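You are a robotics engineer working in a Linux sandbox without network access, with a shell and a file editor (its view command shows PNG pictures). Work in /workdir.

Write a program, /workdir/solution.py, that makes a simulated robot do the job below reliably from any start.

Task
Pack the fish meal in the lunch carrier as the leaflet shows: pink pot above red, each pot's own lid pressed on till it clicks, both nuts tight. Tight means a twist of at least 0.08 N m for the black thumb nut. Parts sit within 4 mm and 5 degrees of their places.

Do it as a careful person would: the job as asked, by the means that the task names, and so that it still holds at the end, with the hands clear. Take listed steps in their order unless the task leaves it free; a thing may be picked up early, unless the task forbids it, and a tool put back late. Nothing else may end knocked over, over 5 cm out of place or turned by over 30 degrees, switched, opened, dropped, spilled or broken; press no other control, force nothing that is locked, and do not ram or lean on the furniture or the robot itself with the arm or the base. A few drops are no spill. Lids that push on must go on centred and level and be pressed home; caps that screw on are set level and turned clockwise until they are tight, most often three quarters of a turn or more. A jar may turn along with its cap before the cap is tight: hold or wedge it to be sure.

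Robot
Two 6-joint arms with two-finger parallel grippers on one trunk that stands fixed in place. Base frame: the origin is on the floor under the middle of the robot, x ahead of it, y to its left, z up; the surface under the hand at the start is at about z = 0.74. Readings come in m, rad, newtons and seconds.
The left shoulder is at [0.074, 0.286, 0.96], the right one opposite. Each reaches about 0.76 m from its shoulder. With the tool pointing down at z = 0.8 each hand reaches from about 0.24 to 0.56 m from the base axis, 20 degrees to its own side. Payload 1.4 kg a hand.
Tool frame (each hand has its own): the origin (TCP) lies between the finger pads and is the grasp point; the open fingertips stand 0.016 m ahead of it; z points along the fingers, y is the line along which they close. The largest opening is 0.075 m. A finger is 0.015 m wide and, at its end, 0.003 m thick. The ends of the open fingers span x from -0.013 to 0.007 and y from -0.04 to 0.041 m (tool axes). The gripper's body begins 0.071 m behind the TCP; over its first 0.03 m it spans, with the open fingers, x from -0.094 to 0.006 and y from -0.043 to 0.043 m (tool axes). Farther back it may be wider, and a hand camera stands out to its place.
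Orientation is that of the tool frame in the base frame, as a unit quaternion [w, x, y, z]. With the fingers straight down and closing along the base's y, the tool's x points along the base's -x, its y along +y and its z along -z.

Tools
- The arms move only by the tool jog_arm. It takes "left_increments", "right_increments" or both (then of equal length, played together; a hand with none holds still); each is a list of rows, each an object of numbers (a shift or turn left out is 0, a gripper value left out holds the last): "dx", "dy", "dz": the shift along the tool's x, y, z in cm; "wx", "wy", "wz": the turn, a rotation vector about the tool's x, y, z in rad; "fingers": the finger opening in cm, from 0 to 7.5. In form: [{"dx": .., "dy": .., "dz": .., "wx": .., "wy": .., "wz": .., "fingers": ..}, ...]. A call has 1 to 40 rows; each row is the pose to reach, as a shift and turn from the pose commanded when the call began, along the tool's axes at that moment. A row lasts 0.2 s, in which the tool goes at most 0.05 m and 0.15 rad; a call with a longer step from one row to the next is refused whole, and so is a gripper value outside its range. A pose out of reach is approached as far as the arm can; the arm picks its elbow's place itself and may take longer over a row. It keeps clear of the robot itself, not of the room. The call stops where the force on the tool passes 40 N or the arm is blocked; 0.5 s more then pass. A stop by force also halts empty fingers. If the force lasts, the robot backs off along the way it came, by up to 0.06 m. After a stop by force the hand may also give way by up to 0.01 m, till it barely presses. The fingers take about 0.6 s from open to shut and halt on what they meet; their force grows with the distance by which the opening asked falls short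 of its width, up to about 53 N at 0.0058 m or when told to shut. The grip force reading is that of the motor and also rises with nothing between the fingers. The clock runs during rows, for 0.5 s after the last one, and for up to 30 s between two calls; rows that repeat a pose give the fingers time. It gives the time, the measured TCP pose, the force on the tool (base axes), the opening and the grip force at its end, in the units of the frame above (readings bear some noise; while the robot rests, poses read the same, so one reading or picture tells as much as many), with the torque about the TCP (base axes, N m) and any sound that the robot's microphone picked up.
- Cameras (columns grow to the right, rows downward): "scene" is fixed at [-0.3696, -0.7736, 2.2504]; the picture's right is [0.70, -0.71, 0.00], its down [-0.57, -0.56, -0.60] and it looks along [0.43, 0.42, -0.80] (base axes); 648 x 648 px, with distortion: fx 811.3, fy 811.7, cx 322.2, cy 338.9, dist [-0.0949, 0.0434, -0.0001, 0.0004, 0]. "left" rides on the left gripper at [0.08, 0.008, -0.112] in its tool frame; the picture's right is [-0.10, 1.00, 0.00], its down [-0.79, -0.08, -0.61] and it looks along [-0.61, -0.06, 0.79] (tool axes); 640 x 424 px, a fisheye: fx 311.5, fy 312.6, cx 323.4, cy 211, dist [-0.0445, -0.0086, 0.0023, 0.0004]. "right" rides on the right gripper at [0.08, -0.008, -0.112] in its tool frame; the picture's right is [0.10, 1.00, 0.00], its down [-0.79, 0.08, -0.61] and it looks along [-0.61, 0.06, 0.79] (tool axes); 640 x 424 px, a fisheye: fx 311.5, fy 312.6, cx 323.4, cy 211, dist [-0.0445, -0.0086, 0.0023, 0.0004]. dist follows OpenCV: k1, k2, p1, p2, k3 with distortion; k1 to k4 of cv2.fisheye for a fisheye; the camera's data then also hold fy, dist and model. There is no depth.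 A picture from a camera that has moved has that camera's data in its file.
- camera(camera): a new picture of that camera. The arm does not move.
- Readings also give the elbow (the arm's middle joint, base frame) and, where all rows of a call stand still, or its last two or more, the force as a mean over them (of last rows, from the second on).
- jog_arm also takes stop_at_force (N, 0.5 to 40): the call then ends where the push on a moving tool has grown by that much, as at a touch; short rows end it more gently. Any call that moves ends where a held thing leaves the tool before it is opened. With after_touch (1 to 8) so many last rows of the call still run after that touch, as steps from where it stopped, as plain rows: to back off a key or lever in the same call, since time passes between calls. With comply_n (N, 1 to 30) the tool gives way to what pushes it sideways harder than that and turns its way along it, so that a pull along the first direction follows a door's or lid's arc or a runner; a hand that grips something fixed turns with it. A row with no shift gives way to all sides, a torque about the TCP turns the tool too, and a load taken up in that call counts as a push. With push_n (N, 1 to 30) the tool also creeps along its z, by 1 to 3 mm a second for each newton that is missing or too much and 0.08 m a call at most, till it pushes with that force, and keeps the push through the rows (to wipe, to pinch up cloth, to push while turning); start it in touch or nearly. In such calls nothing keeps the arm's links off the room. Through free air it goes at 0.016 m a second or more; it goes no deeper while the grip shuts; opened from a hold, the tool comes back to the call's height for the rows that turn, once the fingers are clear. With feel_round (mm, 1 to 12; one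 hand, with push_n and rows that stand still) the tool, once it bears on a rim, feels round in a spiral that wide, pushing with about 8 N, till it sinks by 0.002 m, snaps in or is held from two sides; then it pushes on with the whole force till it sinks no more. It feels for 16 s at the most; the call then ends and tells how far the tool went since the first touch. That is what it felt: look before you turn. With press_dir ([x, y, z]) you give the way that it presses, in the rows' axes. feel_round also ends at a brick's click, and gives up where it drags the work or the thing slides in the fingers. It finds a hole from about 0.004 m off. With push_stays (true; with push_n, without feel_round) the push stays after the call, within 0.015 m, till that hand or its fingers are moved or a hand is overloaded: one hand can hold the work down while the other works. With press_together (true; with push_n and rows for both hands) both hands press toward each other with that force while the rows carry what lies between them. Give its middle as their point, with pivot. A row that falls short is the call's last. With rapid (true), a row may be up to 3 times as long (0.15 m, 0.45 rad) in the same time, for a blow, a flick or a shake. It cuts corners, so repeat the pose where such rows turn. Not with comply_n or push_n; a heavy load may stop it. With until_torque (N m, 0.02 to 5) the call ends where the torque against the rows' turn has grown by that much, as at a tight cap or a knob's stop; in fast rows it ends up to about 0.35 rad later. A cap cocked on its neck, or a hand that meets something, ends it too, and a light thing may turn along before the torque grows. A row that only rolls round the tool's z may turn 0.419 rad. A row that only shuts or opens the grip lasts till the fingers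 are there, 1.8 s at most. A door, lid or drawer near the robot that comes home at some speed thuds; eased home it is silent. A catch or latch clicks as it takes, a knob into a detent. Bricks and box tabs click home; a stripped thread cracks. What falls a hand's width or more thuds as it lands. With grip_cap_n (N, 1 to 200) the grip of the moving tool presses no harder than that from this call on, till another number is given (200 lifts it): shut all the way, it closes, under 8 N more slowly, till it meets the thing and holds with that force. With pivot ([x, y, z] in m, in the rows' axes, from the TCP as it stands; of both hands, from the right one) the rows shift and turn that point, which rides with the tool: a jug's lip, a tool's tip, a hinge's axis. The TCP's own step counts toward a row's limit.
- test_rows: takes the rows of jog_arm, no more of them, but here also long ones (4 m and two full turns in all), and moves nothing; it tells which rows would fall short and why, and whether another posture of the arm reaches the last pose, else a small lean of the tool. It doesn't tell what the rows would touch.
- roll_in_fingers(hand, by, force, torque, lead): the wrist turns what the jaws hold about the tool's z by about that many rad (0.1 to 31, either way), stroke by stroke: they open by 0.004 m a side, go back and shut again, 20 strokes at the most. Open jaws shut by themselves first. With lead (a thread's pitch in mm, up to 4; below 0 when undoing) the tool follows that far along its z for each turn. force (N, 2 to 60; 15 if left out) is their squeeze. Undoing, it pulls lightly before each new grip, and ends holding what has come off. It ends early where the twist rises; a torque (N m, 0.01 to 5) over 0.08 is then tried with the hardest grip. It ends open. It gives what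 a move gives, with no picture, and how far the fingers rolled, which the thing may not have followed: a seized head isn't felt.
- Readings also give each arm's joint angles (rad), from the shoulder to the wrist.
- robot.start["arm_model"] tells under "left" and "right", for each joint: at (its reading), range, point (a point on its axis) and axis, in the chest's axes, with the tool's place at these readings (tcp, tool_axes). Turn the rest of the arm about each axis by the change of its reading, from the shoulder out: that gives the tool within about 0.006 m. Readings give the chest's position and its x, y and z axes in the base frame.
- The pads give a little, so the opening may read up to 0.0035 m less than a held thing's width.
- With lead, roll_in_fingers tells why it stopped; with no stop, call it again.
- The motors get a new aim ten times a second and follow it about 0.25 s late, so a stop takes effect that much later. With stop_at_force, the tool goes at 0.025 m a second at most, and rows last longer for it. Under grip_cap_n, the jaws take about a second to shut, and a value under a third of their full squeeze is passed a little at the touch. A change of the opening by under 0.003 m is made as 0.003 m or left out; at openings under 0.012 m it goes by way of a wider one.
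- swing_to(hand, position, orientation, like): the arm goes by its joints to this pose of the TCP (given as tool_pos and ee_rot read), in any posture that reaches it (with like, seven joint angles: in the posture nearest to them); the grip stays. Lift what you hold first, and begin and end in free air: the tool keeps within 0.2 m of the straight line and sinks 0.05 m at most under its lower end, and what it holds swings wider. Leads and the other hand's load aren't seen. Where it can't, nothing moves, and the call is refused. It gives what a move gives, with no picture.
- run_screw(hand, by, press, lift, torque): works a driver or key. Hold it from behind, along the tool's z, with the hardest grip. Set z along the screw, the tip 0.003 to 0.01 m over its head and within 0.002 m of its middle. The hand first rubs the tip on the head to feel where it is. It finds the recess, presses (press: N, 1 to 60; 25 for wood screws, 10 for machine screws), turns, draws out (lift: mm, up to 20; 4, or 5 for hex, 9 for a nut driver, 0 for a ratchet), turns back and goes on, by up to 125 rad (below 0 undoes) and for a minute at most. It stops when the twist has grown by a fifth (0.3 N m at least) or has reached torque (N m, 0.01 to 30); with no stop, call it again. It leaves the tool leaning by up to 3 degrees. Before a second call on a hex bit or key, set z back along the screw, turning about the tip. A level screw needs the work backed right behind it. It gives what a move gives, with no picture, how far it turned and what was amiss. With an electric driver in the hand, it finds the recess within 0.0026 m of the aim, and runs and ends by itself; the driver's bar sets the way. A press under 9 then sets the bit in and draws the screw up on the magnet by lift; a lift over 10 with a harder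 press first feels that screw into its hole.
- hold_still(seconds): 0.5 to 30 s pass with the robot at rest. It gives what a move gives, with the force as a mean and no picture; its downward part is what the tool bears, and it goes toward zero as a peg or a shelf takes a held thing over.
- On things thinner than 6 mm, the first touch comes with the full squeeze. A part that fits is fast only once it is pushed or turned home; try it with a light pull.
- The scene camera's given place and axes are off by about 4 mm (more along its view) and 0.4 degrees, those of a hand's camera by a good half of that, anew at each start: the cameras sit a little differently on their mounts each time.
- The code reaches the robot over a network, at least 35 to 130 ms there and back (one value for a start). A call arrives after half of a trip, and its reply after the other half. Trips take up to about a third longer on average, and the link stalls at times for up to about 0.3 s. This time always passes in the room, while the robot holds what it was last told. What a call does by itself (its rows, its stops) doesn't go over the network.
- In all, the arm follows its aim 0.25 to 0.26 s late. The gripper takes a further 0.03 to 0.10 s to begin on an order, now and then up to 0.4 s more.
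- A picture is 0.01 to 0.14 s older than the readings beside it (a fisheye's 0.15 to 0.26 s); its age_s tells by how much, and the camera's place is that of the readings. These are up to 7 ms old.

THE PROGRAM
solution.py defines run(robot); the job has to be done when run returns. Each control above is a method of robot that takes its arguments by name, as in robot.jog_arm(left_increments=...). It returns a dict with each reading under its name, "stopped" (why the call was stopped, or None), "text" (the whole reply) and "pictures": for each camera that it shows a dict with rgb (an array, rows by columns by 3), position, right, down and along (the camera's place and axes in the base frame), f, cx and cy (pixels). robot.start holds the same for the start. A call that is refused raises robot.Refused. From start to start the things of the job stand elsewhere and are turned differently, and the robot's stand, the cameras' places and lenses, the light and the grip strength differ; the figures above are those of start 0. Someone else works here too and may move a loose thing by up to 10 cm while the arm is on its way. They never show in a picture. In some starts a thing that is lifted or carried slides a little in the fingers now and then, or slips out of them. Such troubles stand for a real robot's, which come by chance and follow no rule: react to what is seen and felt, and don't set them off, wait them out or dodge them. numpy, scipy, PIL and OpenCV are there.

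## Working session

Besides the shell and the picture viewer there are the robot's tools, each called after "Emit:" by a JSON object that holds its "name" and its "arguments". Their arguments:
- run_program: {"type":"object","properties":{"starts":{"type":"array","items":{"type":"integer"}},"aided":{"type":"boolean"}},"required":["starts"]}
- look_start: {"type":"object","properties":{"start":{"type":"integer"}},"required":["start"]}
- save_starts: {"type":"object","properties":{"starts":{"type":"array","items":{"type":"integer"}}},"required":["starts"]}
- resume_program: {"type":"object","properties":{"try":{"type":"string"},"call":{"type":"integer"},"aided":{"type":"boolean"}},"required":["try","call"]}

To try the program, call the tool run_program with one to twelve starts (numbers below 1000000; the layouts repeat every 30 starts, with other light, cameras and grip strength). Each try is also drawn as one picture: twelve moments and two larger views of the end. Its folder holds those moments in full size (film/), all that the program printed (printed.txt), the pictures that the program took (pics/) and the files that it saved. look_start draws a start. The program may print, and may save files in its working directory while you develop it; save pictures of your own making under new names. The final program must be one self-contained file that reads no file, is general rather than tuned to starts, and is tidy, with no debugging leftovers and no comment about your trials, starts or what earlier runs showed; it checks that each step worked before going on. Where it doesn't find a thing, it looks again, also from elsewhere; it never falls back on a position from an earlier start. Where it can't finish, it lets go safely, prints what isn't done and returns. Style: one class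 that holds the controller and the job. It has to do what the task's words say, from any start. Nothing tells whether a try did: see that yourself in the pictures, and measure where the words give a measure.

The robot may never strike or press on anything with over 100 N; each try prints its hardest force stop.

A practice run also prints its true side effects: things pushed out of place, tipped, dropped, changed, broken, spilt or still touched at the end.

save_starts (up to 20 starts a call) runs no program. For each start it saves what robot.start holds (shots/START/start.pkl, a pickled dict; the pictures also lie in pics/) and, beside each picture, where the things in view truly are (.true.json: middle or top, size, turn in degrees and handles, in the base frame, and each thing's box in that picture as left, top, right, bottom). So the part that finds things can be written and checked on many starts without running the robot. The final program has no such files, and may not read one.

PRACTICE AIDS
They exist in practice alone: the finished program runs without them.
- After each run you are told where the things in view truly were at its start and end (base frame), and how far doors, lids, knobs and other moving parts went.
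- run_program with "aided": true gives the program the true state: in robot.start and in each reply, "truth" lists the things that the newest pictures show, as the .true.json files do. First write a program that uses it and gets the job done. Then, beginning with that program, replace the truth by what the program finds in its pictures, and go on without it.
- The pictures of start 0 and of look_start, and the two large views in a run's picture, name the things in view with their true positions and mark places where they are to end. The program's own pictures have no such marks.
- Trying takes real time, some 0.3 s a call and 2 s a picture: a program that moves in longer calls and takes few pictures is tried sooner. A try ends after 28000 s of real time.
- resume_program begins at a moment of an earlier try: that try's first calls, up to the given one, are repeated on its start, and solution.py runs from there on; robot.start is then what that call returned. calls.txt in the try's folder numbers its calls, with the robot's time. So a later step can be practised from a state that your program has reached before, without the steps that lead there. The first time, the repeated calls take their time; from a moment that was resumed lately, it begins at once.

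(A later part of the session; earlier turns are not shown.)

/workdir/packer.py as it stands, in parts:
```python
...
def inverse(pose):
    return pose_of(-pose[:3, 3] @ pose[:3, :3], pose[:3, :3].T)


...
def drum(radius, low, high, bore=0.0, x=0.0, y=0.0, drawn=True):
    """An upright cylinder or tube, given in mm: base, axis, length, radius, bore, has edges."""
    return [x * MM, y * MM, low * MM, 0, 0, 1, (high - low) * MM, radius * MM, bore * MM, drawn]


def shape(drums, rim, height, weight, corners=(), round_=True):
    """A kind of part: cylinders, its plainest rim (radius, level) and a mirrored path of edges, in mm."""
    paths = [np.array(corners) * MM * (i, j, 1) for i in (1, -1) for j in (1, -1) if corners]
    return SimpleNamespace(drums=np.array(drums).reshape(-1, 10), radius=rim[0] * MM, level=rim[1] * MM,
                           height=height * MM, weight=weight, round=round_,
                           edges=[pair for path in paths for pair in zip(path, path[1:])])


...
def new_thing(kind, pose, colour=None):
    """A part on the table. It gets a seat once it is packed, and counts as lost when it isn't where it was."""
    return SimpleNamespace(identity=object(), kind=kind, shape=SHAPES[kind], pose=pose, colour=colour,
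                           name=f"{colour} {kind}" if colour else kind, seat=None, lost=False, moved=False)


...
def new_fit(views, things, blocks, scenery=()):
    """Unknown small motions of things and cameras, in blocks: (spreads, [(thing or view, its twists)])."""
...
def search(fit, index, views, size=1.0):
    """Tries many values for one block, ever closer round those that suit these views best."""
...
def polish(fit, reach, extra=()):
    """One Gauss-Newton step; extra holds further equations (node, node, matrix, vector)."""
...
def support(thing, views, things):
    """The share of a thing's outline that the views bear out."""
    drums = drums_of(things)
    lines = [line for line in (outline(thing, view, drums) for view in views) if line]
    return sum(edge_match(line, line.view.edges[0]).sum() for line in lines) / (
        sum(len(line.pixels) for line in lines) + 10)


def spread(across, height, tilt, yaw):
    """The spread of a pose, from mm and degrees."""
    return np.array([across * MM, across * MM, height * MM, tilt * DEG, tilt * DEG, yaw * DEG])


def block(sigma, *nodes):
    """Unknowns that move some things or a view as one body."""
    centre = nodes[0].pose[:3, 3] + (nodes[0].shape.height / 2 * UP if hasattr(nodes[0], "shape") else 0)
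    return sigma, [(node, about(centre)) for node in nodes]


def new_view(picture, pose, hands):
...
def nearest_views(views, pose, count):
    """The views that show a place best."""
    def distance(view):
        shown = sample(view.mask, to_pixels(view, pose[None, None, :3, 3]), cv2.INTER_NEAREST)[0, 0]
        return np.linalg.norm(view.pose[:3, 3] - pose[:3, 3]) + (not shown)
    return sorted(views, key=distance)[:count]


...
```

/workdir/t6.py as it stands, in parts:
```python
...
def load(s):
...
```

View /workdir/tmp/v.png

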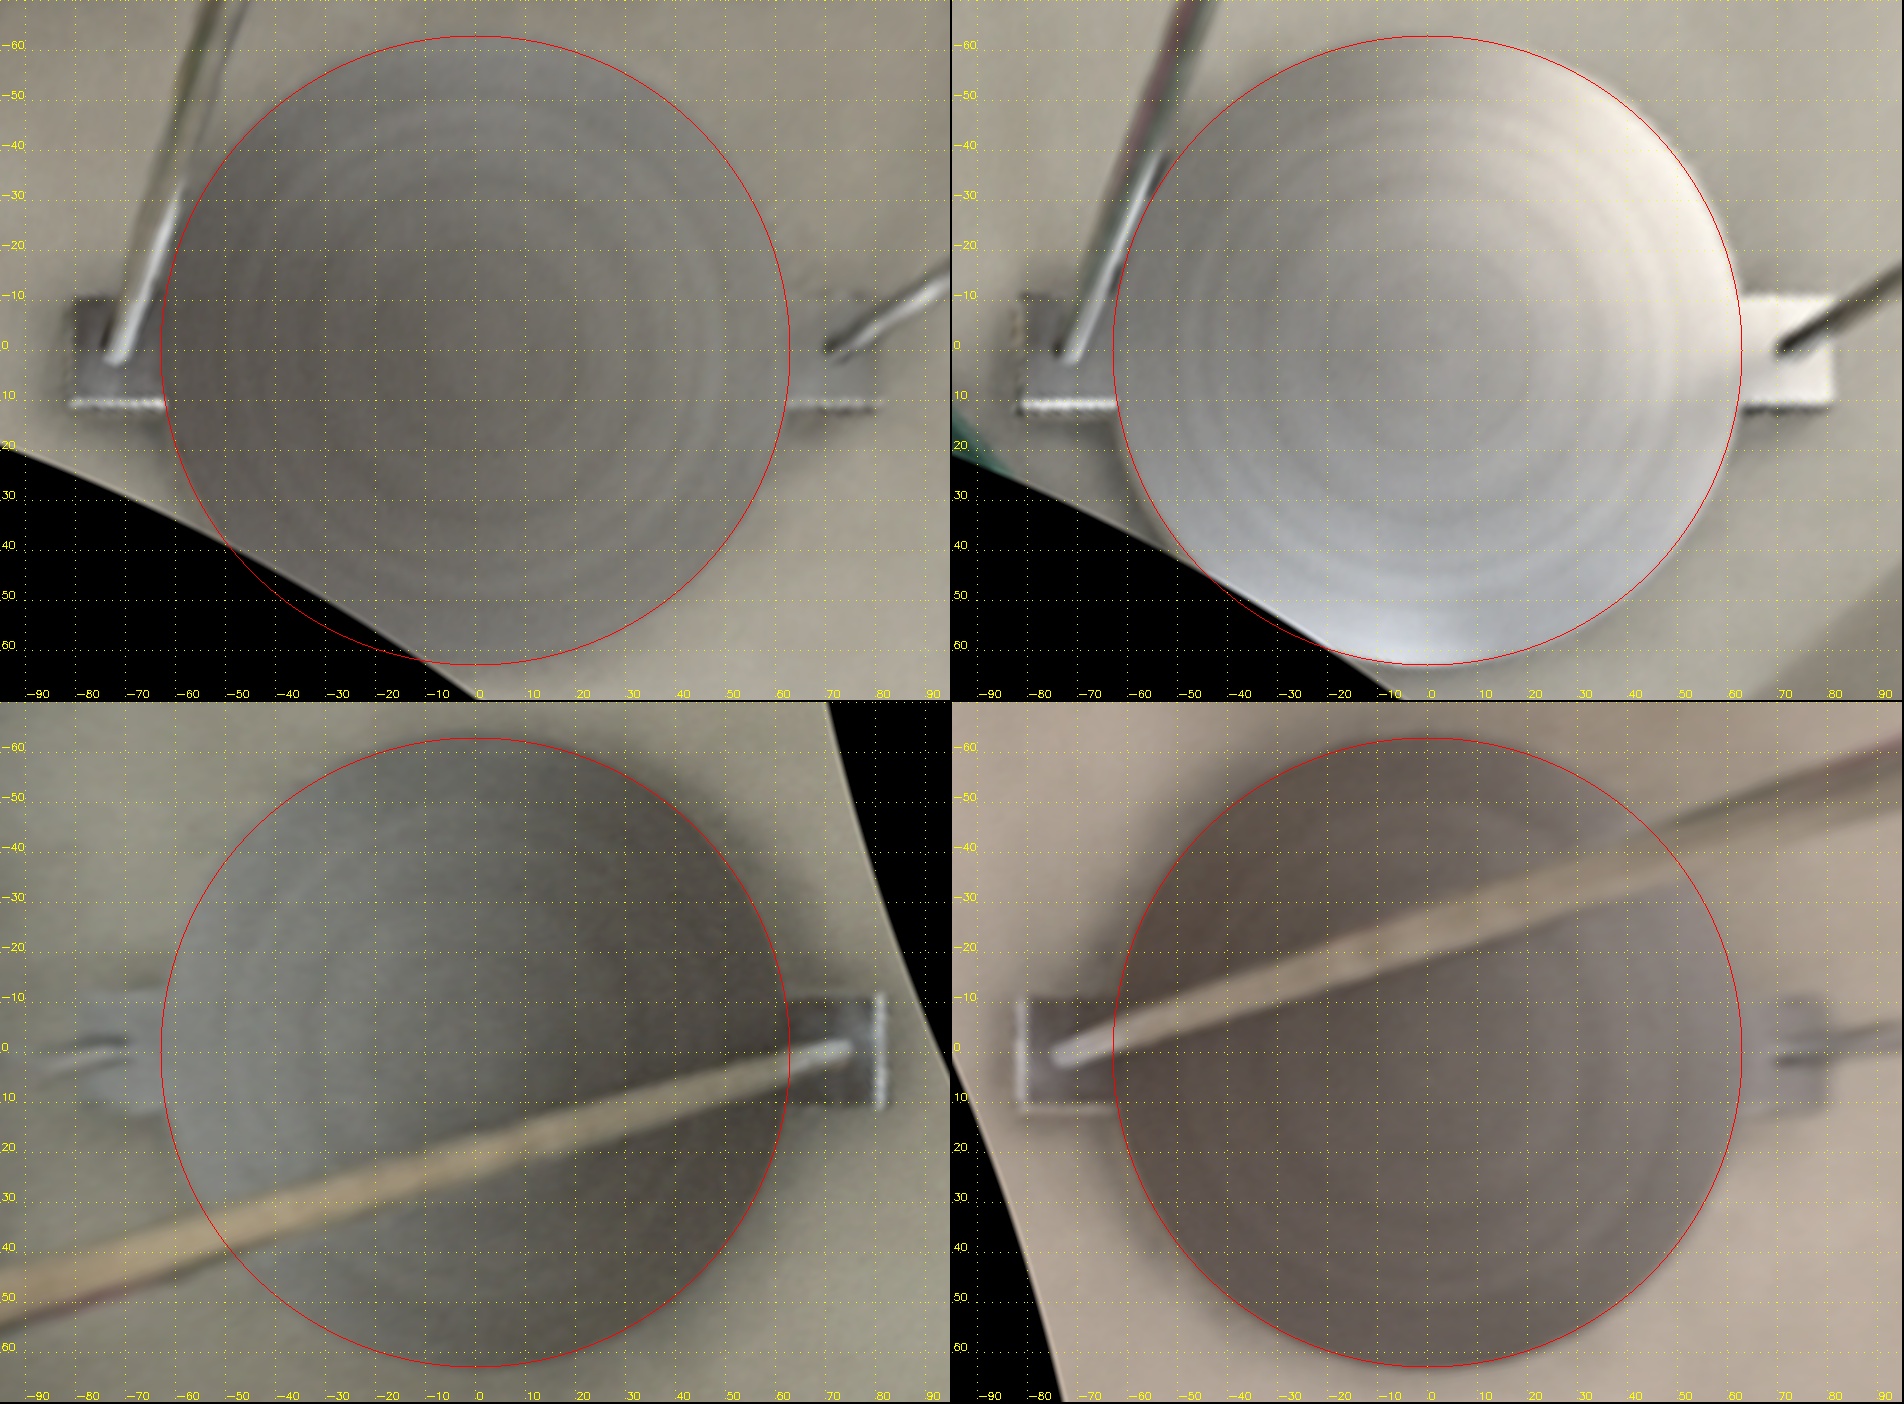

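```bash
cd /workdir && cat > t15.py <<'E'
from rp import *
from t6 import load
import packer as P
D=[]
for s in (0,1,5,9,12,15):
    cal,mount,PP,T=pickle.load(open(f'tmp/S{s}.pkl','rb')); V=[]
    for (h,p,q,r),pose in zip(load(s),PP): V.append(new_view(p,pose,[(pose@inverse(mount[h]),.0752)]))
    F=[t for t in T if t.kind=='frame'][0]; V=nearest_views(V,F.pose,6); zz=np.median([t.pose[2,3] for t in T])-.744; out=[]
    for top,th in ((4,4),(6,4),(7,4),(8,4),(8,2),(8,8),(9,4),(10,4)):
        f=new_thing('frame',F.pose.copy()); f.pose[2,3]=.74+zz
        f.shape=shape([drum(63,top-th,top)]+[drum(2.65,top,170,x=x) for x in(-72,72)]+[drum(2.5,170,186.3,x=x) for x in(-72,72)],(63,top),187,2,[(62,11,top),(81,11,top),(81,0,top)],False)
        fit=new_fit(V,[f],[block(spread(2,2,.1,1),f)]+[block(spread(.5,.5,.1,.1),v) for v in V]); P0=[v.pose.copy() for v in V]
        search(fit,0,V)
        for r in(1.5,1,.7): polish(fit,r)
        out.append('%d/%d: %.3f z%+.1f'%(top,th,support(f,V,[f]),(f.pose[2,3]-.74-zz)*1e3))
        for v,p in zip(V,P0): v.pose=p
    print(s,' | '.join(out))
E
python t15.py
```

```text
0 4/4: 0.510 z+2.0 | 6/4: 0.512 z+1.6 | 7/4: 0.514 z+1.7 | 8/4: 0.501 z-1.6 | 8/2: 0.508 z-0.9 | 8/8: 0.505 z-1.7 | 9/4: 0.505 z-2.2 | 10/4: 0.506 z-3.0
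1 4/4: 0.417 z+1.3 | 6/4: 0.424 z+0.8 | 7/4: 0.418 z-0.8 | 8/4: 0.418 z-0.9 | 8/2: 0.430 z-0.7 | 8/8: 0.441 z-1.0 | 9/4: 0.416 z-2.0 | 10/4: 0.417 z-3.3
5 4/4: 0.490 z+1.7 | 6/4: 0.499 z+1.6 | 7/4: 0.494 z+0.8 | 8/4: 0.488 z-1.1 | 8/2: 0.485 z-0.7 | 8/8: 0.498 z-0.2 | 9/4: 0.490 z-2.0 | 10/4: 0.491 z-3.0
9 4/4: 0.406 z+2.1 | 6/4: 0.385 z-0.9 | 7/4: 0.391 z-0.9 | 8/4: 0.398 z-1.0 | 8/2: 0.393 z-0.8 | 8/8: 0.395 z-1.1 | 9/4: 0.401 z-2.0 | 10/4: 0.399 z-3.3
12 4/4: 0.467 z+2.4 | 6/4: 0.475 z+1.7 | 7/4: 0.472 z+0.9 | 8/4: 0.463 z-1.5 | 8/2: 0.480 z+0.2 | 8/8: 0.478 z-0.7 | 9/4: 0.464 z-2.2 | 10/4: 0.465 z-3.0
15 4/4: 0.450 z+1.9 | 6/4: 0.446 z+0.8 | 7/4: 0.442 z-0.4 | 8/4: 0.446 z-0.7 | 8/2: 0.434 z-0.3 | 8/8: 0.438 z-0.5 | 9/4: 0.447 z-1.6 | 10/4: 0.447 z-3.2
```

```bash
cd /workdir; ls; wc -l parts/*.py
```

```text
__pycache__
align.py
ba.py
base.py
build.sh
caltest.py
devrun.py
dv.py
exp.py
exp2.py
fitkin.py
fitkin2.py
fitkin3.py
fric.py
geo.py
geo2.py
kin.py
mock.py
mont.py
packer.py
parts
pics
plot.py
pose0.py
rp.py
runs
shots
solution.py
start0
t1.py
t10.py
t11.py
t12.py
t13.py
t14.py
t15.py
t2.py
t3.py
t4.py
t5.py
t6.py
t7.py
t8.py
t9.py
tmp
vis.py
  163 parts/a_geo.py
  108 parts/b_shapes.py
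  217 parts/c_vision.py
  256 parts/d_find.py
  175 parts/e_reach.py
  652 parts/f_job.py
 1571 total
```

```bash
cd /workdir; cat parts/a_geo.py parts/b_shapes.py
```

```text
"""Packs a lunch carrier with two arms, guided by the hand cameras.

Poses are 4 x 4 matrices in the base frame. A twist is (shift, turn) about the base origin.
"""
from itertools import combinations, product
from types import SimpleNamespace

import cv2
import numpy as np
from scipy.spatial.transform import Rotation

MM = 0.001
DEG = np.pi / 180
UP = np.array([0.0, 0.0, 1.0])
SIDE = {"left": 1, "right": -1}


# ---------------------------------------------------------------- poses

def skew(v):
    return np.array([[0, -v[2], v[1]], [v[2], 0, -v[0]], [-v[1], v[0], 0]])


def screw(twist):
    """The motion that a twist makes in unit time."""
    angle = np.linalg.norm(twist[3:]) + 1e-7
    k = skew(twist[3:]) / angle
    sine, versine = np.sin(angle), 2 * np.sin(angle / 2) ** 2
    drift = np.eye(3) + versine / angle * k + (1 - sine / angle) * k @ k
    return pose_of(drift @ twist[:3], np.eye(3) + sine * k + versine * k @ k)


def pose_of(position, axes=np.eye(3)):
    pose = np.eye(4)
    pose[:3, :3], pose[:3, 3] = axes, position
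    return pose


def turn(axis, angle):
    """A turn about the x (0), y (1) or z (2) axis."""
    pose, i, j = np.eye(4), (axis + 1) % 3, (axis + 2) % 3
    pose[i, i] = pose[j, j] = np.cos(angle)
    pose[j, i] = np.sin(angle)
    pose[i, j] = -pose[j, i]
    return pose


def shift(x=0.0, y=0.0, z=0.0):
    return pose_of([x, y, z])


def inverse(pose):
    return pose_of(-pose[:3, 3] @ pose[:3, :3], pose[:3, :3].T)


def apply(pose, points):
    return np.asarray(points) @ pose[:3, :3].T + pose[:3, 3]


def rotvec(pose):
    return Rotation.from_matrix(pose[:3, :3]).as_rotvec()


def yaw_of(pose):
    return np.arctan2(pose[1, 0], pose[0, 0])


def tilt_of(pose):
    return np.arccos(np.clip(pose[2, 2], -1, 1))


def upright(position, yaw=0.0):
    return pose_of(position) @ turn(2, yaw)


def wrap(angle, period=2 * np.pi):
    return (angle + period / 2) % period - period / 2


def apart(a, b):
    """Distance of two poses as seen from above."""
    return np.linalg.norm(a[:2, 3] - b[:2, 3])


def about(point):
    """The twists of three shifts and three turns about a point, as columns."""
    return np.block([[np.eye(3), skew(point)], [np.zeros((3, 3)), np.eye(3)]])


def pointing(heading, pitch, lean=0.0):
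    """The tool pointing down, tipped toward a heading and leaning to one side."""
    return turn(2, heading) @ turn(0, lean) @ turn(1, np.pi - pitch)


# ---------------------------------------------------------------- the arms

JOINT_LOW = np.array([-2.583, -1.536, 0.3, -1.536, 0.035, -2.059])
JOINT_HIGH = np.array([3.019, 2.059, 3.054, 1.536, 3.107, 2.059])
JOINT_STIFFNESS = np.array([80.0, 80.0, 80.0, 15.0, 10.0, 10.0])
JOINT_ERROR = np.array([0.5, 0.4, 0.5, 3.0, 2.5, 3.0]) * DEG
JOINT_PLAY = np.array([0.1, 0.1, 0.12, 0.17, 0.14, 0.12]) * DEG
UPPER_ARM, FOREARM, WRIST = 0.264, (0.245, 0.06), 0.074


def shoulder(hand):
    return np.array([0.06, 0.3 * SIDE[hand], 0.96])


def forward(hand, q):
    """The tool's pose at these joint angles, and the twist of each joint."""
    s = SIDE[hand]
    links = ((shoulder(hand), 2, -s, q[0]), ((0.02, 0, 0), 1, 1, q[1]),
             ((0, 0, UPPER_ARM), 1, 1, q[2] - np.pi / 2), ((FOREARM[0], 0, FOREARM[1]), 1, 1, q[3]),
             ((WRIST, 0, 0), 2, s, q[4] - np.pi / 2), ((0, 0, 0), 0, -s, q[5]))
    pose, twists = np.eye(4), np.empty((6, 6))
    for i, (offset, axis, sign, angle) in enumerate(links):
        pose = pose @ pose_of(offset) @ turn(axis, sign * angle)
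        twists[3:, i] = sign * pose[:3, axis]
        twists[:3, i] = skew(pose[:3, 3]) @ twists[3:, i]
    return pose @ shift(0.1663, 0, -0.044) @ turn(1, np.pi / 2), twists


def backward(hand, pose):
    """The joint angles for a pose of the tool, or None if it is out of reach."""
    s = SIDE[hand]
    wrist = apply(pose, (-0.044, 0, -0.1663)) - shoulder(hand)
    azimuth = np.arctan2(wrist[1], wrist[0])
    rest = turn(2, -azimuth) @ pose @ turn(1, -np.pi / 2)
    yaw = np.arcsin(np.clip(rest[1, 0], -1, 1))
    pitch = wrap(np.arctan2(-rest[2, 0], rest[0, 0]) - np.pi / 2) + np.pi / 2
    rest = turn(2, -yaw) @ turn(1, -pitch) @ rest
    out, up = np.hypot(*wrist[:2]) - 0.02 - WRIST * np.cos(pitch), wrist[2] + WRIST * np.sin(pitch)
    forearm = np.hypot(*FOREARM)
    cosine = (out ** 2 + up ** 2 - UPPER_ARM ** 2 - forearm ** 2) / (2 * UPPER_ARM * forearm)
    if abs(cosine) > 1:
        return None
    bend = np.arccos(cosine)
    lift = np.arctan2(out, up) - np.arctan2(forearm * np.sin(bend), UPPER_ARM + forearm * cosine)
    elbow = bend + np.arctan2(FOREARM[1], FOREARM[0])
    return np.array([-s * azimuth, lift, elbow, pitch - lift - elbow + np.pi / 2,
                     np.pi / 2 + s * yaw, -s * np.arctan2(rest[2, 1], rest[1, 1])])


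def placed(arm, q):
    """Where the tool truly is at these joint readings."""
    return shift(*arm.fix[6:9]) @ forward(arm.hand, q + arm.fix[:6])[0]


def angles_for(arm, pose):
    q = backward(arm.hand, shift(*-arm.fix[6:9]) @ pose)
    return None if q is None else q - arm.fix[:6]


def slack(arm, pose):
    """How far the joints stay from their stops at a pose; below 0 if it is out of reach."""
    q = angles_for(arm, pose)
    return -1.0 if q is None else min((q - JOINT_LOW).min(), (JOINT_HIGH - q).min())


def camera_mount(hand):
    axes = Rotation.from_euler("ZYX", [90 + 5.6 * SIDE[hand], 0, -37.73], degrees=True).as_matrix()
    return pose_of([0.0795, 0.0078 * SIDE[hand], -0.1114], axes)


# ---------------------------------------------------------------- the parts

TABLE, TRAY, TRAY_SIZE = 0.740, 0.744, (0.34, 0.29)
ROD_X, ROD_TOP, EAR_Z, RING_Y, TIER_STEP, NEST = 0.072, 0.187, 0.0365, 0.0285, 0.046, 0.004
# Hue (degrees) and saturation.
TINTS = {"red": (9, 0.8), "yellow": (44, 0.83), "green": (108, 0.58), "pink": (338, 0.4),
         "tray": (158, 0.5), "table": (35, 0.15)}


def drum(radius, low, high, bore=0.0, x=0.0, y=0.0, drawn=True):
    """An upright cylinder or tube, given in mm: base, axis, length, radius, bore, has edges."""
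    return [x * MM, y * MM, low * MM, 0, 0, 1, (high - low) * MM, radius * MM, bore * MM, drawn]


def shape(drums, rim, height, weight, corners=(), round_=True):
    """A kind of part: cylinders, its plainest rim (radius, level) and a mirrored path of edges, in mm."""
    paths = [np.array(corners) * MM * (i, j, 1) for i in (1, -1) for j in (1, -1) if corners]
    return SimpleNamespace(drums=np.array(drums).reshape(-1, 10), radius=rim[0] * MM, level=rim[1] * MM,
                           height=height * MM, weight=weight, round=round_,
                           edges=[pair for path in paths for pair in zip(path, path[1:])])


TIER = ([drum(60.3, 4, 48, 58.3), drum(61.1, 49.5, 50, 58.9), drum(58, 0, 4, drawn=False)]
        + [drum(9, 36.5, 42.5, 4.1, x) for x in (-72, 72)])
SHAPES = {
    "frame": shape([drum(63, 0, 4)] + [drum(2.9, 4, 186.5, x=x) for x in (-72, 72)], (63, 4), 187, 2.0,
                   [(62, 11, 4), (82, 11, 4), (82, 0, 4)], False),
    "rice tier": shape(TIER + [drum(57.8, 4, 30.5)], (60, 50), 50, 4.3, round_=False),
    "cup tier": shape(TIER + [drum(27.7, 4, 11, 24.4, y=y) for y in (-28.5, 28.5)], (60, 50), 50, 1.8,
                      round_=False),
    "pot": shape([drum(24.1, 1.5, 31.8, 22.1), drum(22.2, 2, 23.8)], (23.5, 32), 32, 0.3),
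    "lid": shape([drum(27.1, 0, 8.3)], (27.1, 8.3), 10, 0.1),
    "cover": shape([drum(61.6, 5.5, 6), drum(60, 2, 6, drawn=False), drum(11.8, 7, 21)], (61.6, 6), 21, 1.0),
    "handle": shape([drum(11, 0, 4, 4, x, drawn=False) for x in (-72, 72)]
                    + [drum(11, 0, 4, x=x, drawn=False) for x in range(-56, 57, 14)]
                    + [drum(4.1, 3.5, 4, x=x) for x in (-72, 72)]
                    + [drum(2.6, 4, 30, x=x) for x in (-45, 45)]
                    + [[-0.027, 0, 0.036, 1, 0, 0, 0.054, 0.007, 0, True]], (11, 4), 43, 1.0,
                    [(0, 11, 4), (83, 11, 4), (83, 0, 4)], False),
    "nut": shape([drum(12.8, 6, 14.6), drum(3.1, 14.5, 15), drum(8, 0, 6, drawn=False)], (12.6, 14), 15, 0.1),
}
PARTS = ([("frame", None), ("rice tier", None), ("cup tier", None), ("cup tier", None), ("cover", None),
          ("handle", None)] + list(product(("pot", "lid"), ("red", "yellow", "green", "pink")))
         + [("nut", "black")] * 2)


def new_thing(kind, pose, colour=None):
    """A part on the table. It gets a seat once it is packed, and counts as lost when it isn't where it was."""
    return SimpleNamespace(identity=object(), kind=kind, shape=SHAPES[kind], pose=pose, colour=colour,
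                           name=f"{colour} {kind}" if colour else kind, seat=None, lost=False, moved=False)


def drums_of(things):
    """The cylinders of these things in the base frame."""
    rows = [np.c_[apply(t.pose, t.shape.drums[:, :3]), t.shape.drums[:, 3:6] @ t.pose[:3, :3].T,
                  t.shape.drums[:, 6:]] for t in things]
    return np.concatenate(rows + [np.empty((0, 10))])


def split(vectors, drums):
    """The parts of vectors (points by drums by 3) along and across the drums' axes."""
    along = (vectors * drums[:, 3:6]).sum(-1)
    return along, vectors - along[..., None] * drums[:, 3:6]


def hidden(points, eye, drums, slack=0.3 * MM):
    """Tells which points the drums hide from the eye."""
    height, offset = split(points[:, None] - drums[:, :3], drums)
    rise, run = split((eye - points)[:, None], drums)
    a, b, c = (run * run).sum(-1) + 1e-12, (run * offset).sum(-1), (offset * offset).sum(-1)

    def inside(radius):
        half = np.sqrt(np.maximum(b * b - a * (c - radius ** 2), 0))
        return (-b - half) / a, (-b + half) / a

    ends = np.sort(np.stack([slack - height, drums[:, 6] - slack - height]) / (rise + 1e-12), axis=0)
    (enter, leave), (bore_in, bore_out) = inside(drums[:, 7] - slack), inside(drums[:, 8] + slack)
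    enter, leave = np.maximum(np.maximum(enter, ends[0]), 0), np.minimum(np.minimum(leave, ends[1]), 1)
    return ((enter < leave) & ((enter < bore_in) | (leave > bore_out)) & (drums[:, 6] > 2 * slack)).any(1)


def distances(points, drums):
    """How far each point is from each drum; below 0 inside it."""
    height, offset = split(points[:, None] - drums[:, :3], drums)
    radius = np.linalg.norm(offset, axis=-1)
    sideways = np.maximum(radius - drums[:, 7], np.where(drums[:, 8] > 0, drums[:, 8] - radius, -1))
    endways = np.maximum(-height, height - drums[:, 6])
    return np.hypot(np.maximum(sideways, 0), np.maximum(endways, 0)) + np.minimum(np.maximum(sideways, endways), 0)


def room_between(a, b):
    """The gap between two things as seen from above."""
    one, two = drums_of([a]), drums_of([b])
    return (np.linalg.norm(one[:, None, :2] - two[:, :2], axis=2) - one[:, None, 7] - two[:, 7]).min()


# Outline of a finger as its camera sees it, in mm: tool x, distance from the pad, tool z.
FINGER_OUTLINE = ((-32.2, 0, -23.1), (-19.9, 0, -3.1), (-4.6, 0, 15.3), (5.6, 0.6, 16.5), (6.1, 2.8, 16.5),
                  (6.1, 5.6, 3.5), (6.1, 7, -7.5), (6.1, 12.8, -23.1), (6.1, 19.6, -39.1))


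def finger_corners(opening, side):
    """The corners of one wedge-shaped finger in the tool's axes, from its tip back."""
    stations = ((16, -8, 3), (-4, -20, 7), (-24, -36, 13), (-58, -90, 24))
    return np.array([[(x, side * (opening / MM / 2 + y), z) for x, y in ((6, 0), (6, thick), (far, 2), (far, 0))]
                     for z, far, thick in stations]) * MM
```

```bash
cd /workdir; cat parts/c_vision.py
```

```text
# ---------------------------------------------------------------- pictures

def to_pixels(view, points):
    local = apply(inverse(view.pose), points)
    radius = np.hypot(local[..., 0], local[..., 1]) + 1e-12
    angle = np.minimum(np.arctan2(radius, local[..., 2]), 1.5)
    bent = angle * np.polyval([*view.dist[::-1], 1], angle ** 2)
    return local[..., :2] * (bent / radius)[..., None] * view.focal + view.centre


def to_rays(view, pixels):
    """Unit rays in the camera's axes."""
    flat = (pixels - view.centre) / view.focal
    angle = bent = np.linalg.norm(flat, axis=-1) + 1e-12
    for _ in range(8):
        angle = bent / np.polyval([*view.dist[::-1], 1], angle ** 2)
    return np.c_[flat * (np.sin(angle) / bent)[:, None], np.cos(angle)]


def sample(image, pixels, method=cv2.INTER_LINEAR):
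    return cv2.remap(image, pixels.astype(np.float32), None, method)


def edge_field(rgb):
    """Thin edges as vectors at twice their normal's angle, of length up to 1 whatever the contrast."""
    image = cv2.GaussianBlur(rgb.astype(np.float32), (0, 0), 0.8)
    dx, dy = cv2.Sobel(image, -1, 1, 0, scale=1 / 8), cv2.Sobel(image, -1, 0, 1, scale=1 / 8)
    field = np.dstack([(dx * dx - dy * dy).sum(2), (2 * dx * dy).sum(2)])
    power = np.linalg.norm(field, axis=2)
    return field / (cv2.dilate(power, np.ones((3, 3))) + 9)[..., None]


def free_mask(view, hands):
    """Marks the pixels that neither the lens's rim nor one of the hands (pose, opening) covers."""
    mask = np.zeros(view.rgb.shape[:2], np.uint8)
    cv2.circle(mask, tuple(int(c) for c in view.centre), int(1.02 * view.focal[0]), 1, -1)
    mask[:3], mask[:, :3], mask[:, -3:], mask[335:] = 0, 0, 0, 0
    for tool, opening in hands:
        fingers = [finger_corners(opening, side) for side in (1, -1)]
        lumps = [finger[i:i + 2].reshape(-1, 3) for finger in fingers for i in range(3)]
        if np.linalg.norm(apply(inverse(tool), view.pose[:3, 3])) > 0.17:
            lumps.append(np.array(list(product((-0.094, 0.1), (-0.045, 0.045), (-0.2, -0.09)))))
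            lumps.append(np.array(list(product((-0.094, 0.006), (-0.045, 0.045), (-0.1, -0.055)))))
        for lump in lumps:
            hull = cv2.convexHull(to_pixels(view, apply(tool, lump)).astype(np.int32))
            cv2.fillConvexPoly(mask, hull, 0)
            cv2.polylines(mask, [hull], True, 0, 7)
    return mask


def curves_of(thing, view, spacing=4.0):
    """Yields the points and tangents of each edge of a thing, some pixels apart."""
    eye = view.pose[:3, 3]
    step = spacing * np.linalg.norm(thing.pose[:3, 3] - eye) / view.focal[0]

    def line(start, end):
        count = int(np.linalg.norm(end - start) / step) + 1
        return start + np.outer((np.arange(count) + 0.5) / count, end - start), np.tile(end - start, (count, 1))

    for row in drums_of([thing]):
        base, axis, (length, radius, bore, drawn) = row[:3], row[3:6], row[6:]
        if not drawn:
            continue
        across = np.cross(axis, eye - base)
        distance = np.linalg.norm(across) + 1e-9
        across, toward = across / distance, np.cross(across, axis) / distance
        rings = [(radius, length), (bore, length)] + [(radius, 0), (bore, 0)] * bool(length > MM)
        for size, level in rings:
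            if size:
                count = max(12, int(2 * np.pi * size / step))
                angles = np.arange(count)[:, None] * 2 * np.pi / count
                yield (base + level * axis + size * (np.cos(angles) * toward + np.sin(angles) * across),
                       np.cos(angles) * across - np.sin(angles) * toward)
        if distance > 1.2 * radius and length > MM:
            near = base + radius ** 2 / distance * toward
            side = radius * np.sqrt(1 - (radius / distance) ** 2) * across
            flanks = line(near + side, near + side + length * axis), line(near - side + length * axis, near - side)
            yield tuple(np.concatenate(part) for part in zip(*flanks))
    for edge in thing.shape.edges:
        yield line(*apply(thing.pose, edge))


def outline(thing, view, drums):
    """The visible edge points of a thing: pixels, normals, and how the pixels follow a twist."""
    curves = list(curves_of(thing, view))
    points, tangents = (np.concatenate(part) for part in zip(*curves))
    curve = np.repeat(np.arange(len(curves)), [len(c[0]) for c in curves])
    pixels = to_pixels(view, points)
    seen = sample(view.mask, pixels[None], cv2.INTER_NEAREST)[0] > 0
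    seen[seen] = ~hidden(points[seen], view.pose[:3, 3], drums)
    if seen.sum() < 8:
        return None
    points, pixels = points[seen], pixels[seen]
    slope = (to_pixels(view, points[:, None] + 1e-5 * np.eye(3)) - pixels[:, None]).transpose(0, 2, 1) / 1e-5
    along = np.einsum("nij,nj->ni", slope, tangents[seen])
    normals = along[:, ::-1] * (1, -1) / (np.linalg.norm(along, axis=1)[:, None] + 1e-12)
    return SimpleNamespace(thing=thing, view=view, pixels=pixels, normals=normals, curve=curve[seen],
                           motion=np.concatenate([slope, np.cross(points[:, None], slope)], axis=2))


def edge_match(line, field, twists=np.zeros((1, 6))):
    """For each twist and each point of an outline, how well an edge of the picture lies on it."""
    moved = line.pixels + (twists @ line.motion.reshape(-1, 6).T).reshape(len(twists), -1, 2)
    x, y = line.normals.T
    found = sample(field, moved)
    return np.maximum(found[..., 0] * (x * x - y * y) + found[..., 1] * 2 * x * y, 0)


def edge_equations(line, reach):
    """Normal equations for the twist that lays an outline on the nearest edges within reach (pixels)."""
    steps = np.arange(-9, 10) * 0.5
    profile = line.pixels[:, None] + steps[:, None] * line.normals[:, None]
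    sideways = line.normals[:, None, ::-1] * (1, -1)
    colours = sum(sample(line.view.smooth, profile + k * sideways, cv2.INTER_CUBIC) for k in (-1, 0, 1)) / 3
    slope = np.linalg.norm(colours[:, 2:] - colours[:, :-2], axis=2)
    before, peak, after = slope[:, :-2], slope[:, 1:-1], slope[:, 2:]
    offsets = steps[2:-2] + 0.25 * (after - before) / np.maximum(2 * peak - before - after, 1e-6)
    merit = ((peak >= before) & (peak >= after)) * peak ** 2 / (peak ** 2 + 30) / (1 + (offsets / reach) ** 2) ** 2
    best = np.arange(len(merit)), merit.argmax(1)
    counts = np.bincount(line.curve)
    weight = merit[best] / 0.35 ** 2 / np.sqrt(1 + counts[line.curve] / 5)
    rows = np.c_[np.einsum("ni,nij->nj", line.normals, line.motion), np.eye(len(counts))[line.curve]]
    matrix = rows.T @ (rows * weight[:, None]) + np.diag([0] * 6 + [1 / 0.3 ** 2] * len(counts))
    vector = rows.T @ (weight * np.clip(offsets[best], -4, 4))
    # Each edge may look a little too wide or too narrow; these unknowns are eliminated.
    gain = matrix[:6, 6:] / np.diag(matrix)[6:]
    return matrix[:6, :6] - gain @ matrix[6:, :6], vector[:6] - gain @ vector[6:]


def new_fit(views, things, blocks, scenery=()):
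    """Unknown small motions of things and cameras, in blocks: (spreads, [(thing or view, its twists)])."""
    ends = np.cumsum([len(sigma) for sigma, _ in blocks])
    fit = SimpleNamespace(views=views, things=things, scenery=list(scenery), values=np.zeros(ends[-1]),
                          spread=np.concatenate([sigma for sigma, _ in blocks]),
                          parts=[slice(end - len(sigma), end) for end, (sigma, _) in zip(ends, blocks)],
                          basis={id(node): np.zeros((6, ends[-1])) for node in views + things})
    for part, (_, members) in zip(fit.parts, blocks):
        for node, twists in members:
            fit.basis[id(node)][:, part] = twists
    return fit


def relative(fit, a, b):
    return fit.basis[id(a)] - fit.basis[id(b)]


def outlines(fit, views, part=slice(None)):
    drums = drums_of(fit.things + fit.scenery)
    lines = (outline(t, v, drums) for t in fit.things for v in views if relative(fit, t, v)[:, part].any())
    return [line for line in lines if line]


def advance(fit, step):
    fit.values += step
    for node in fit.views + fit.things:
        node.pose = screw(fit.basis[id(node)] @ step) @ node.pose


def search(fit, index, views, size=1.0):
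    """Tries many values for one block, ever closer round those that suit these views best."""
    part, random = fit.parts[index], np.random.default_rng(0)
    lines, sigma = outlines(fit, views, part), fit.spread[part] * size
    elite = np.zeros((1, len(sigma)))
    for count, scale, blur in ((2000, 1, 1), (600, 0.3, 1), (600, 0.15, 0), (400, 0.06, 0)):
        noise = random.normal(size=(count, len(sigma))) * sigma * scale
        trials = np.r_[elite, elite[random.integers(len(elite), size=count)] + noise]
        score = -0.7 * (((trials + fit.values[part]) / sigma) ** 2).sum(1)
        for line in lines:
            twists = trials @ relative(fit, line.thing, line.view)[:, part].T
            weight = (1 + blur) / np.sqrt(1 + np.bincount(line.curve)[line.curve] / 20)
            score += edge_match(line, line.view.edges[blur], twists) @ weight
        elite = trials[np.argsort(-score)[:20]]
    step = np.zeros(len(fit.spread))
    step[part] = elite[0]
    advance(fit, step)


def polish(fit, reach, extra=()):
    """One Gauss-Newton step; extra holds further equations (node, node, matrix, vector)."""
    matrix, vector = np.diag(fit.spread ** -2), -fit.values / fit.spread ** 2
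    terms = [(line.thing, line.view, *edge_equations(line, reach)) for line in outlines(fit, fit.views)]
    for a, b, local_matrix, local_vector in terms + list(extra):
        basis = relative(fit, a, b)
        matrix += basis.T @ local_matrix @ basis
        vector += basis.T @ local_vector
    advance(fit, np.linalg.solve(matrix, vector))


def support(thing, views, things):
    """The share of a thing's outline that the views bear out."""
    drums = drums_of(things)
    lines = [line for line in (outline(thing, view, drums) for view in views) if line]
    return sum(edge_match(line, line.view.edges[0]).sum() for line in lines) / (
        sum(len(line.pixels) for line in lines) + 10)


def spread(across, height, tilt, yaw):
    """The spread of a pose, from mm and degrees."""
    return np.array([across * MM, across * MM, height * MM, tilt * DEG, tilt * DEG, yaw * DEG])


def block(sigma, *nodes):
    """Unknowns that move some things or a view as one body."""
    centre = nodes[0].pose[:3, 3] + (nodes[0].shape.height / 2 * UP if hasattr(nodes[0], "shape") else 0)
    return sigma, [(node, about(centre)) for node in nodes]


def new_view(picture, pose, hands):
    view = SimpleNamespace(rgb=picture["rgb"], pose=pose, focal=np.array([picture["f"], picture["fy"]]),
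                           centre=np.array([picture["cx"], picture["cy"]]), dist=np.array(picture["dist"][:4]))
    field = edge_field(view.rgb)
    view.edges = field, cv2.GaussianBlur(field, (0, 0), 1.5)
    view.smooth = cv2.GaussianBlur(view.rgb.astype(np.float32), (0, 0), 0.5)
    view.mask = free_mask(view, hands)
    return view
```

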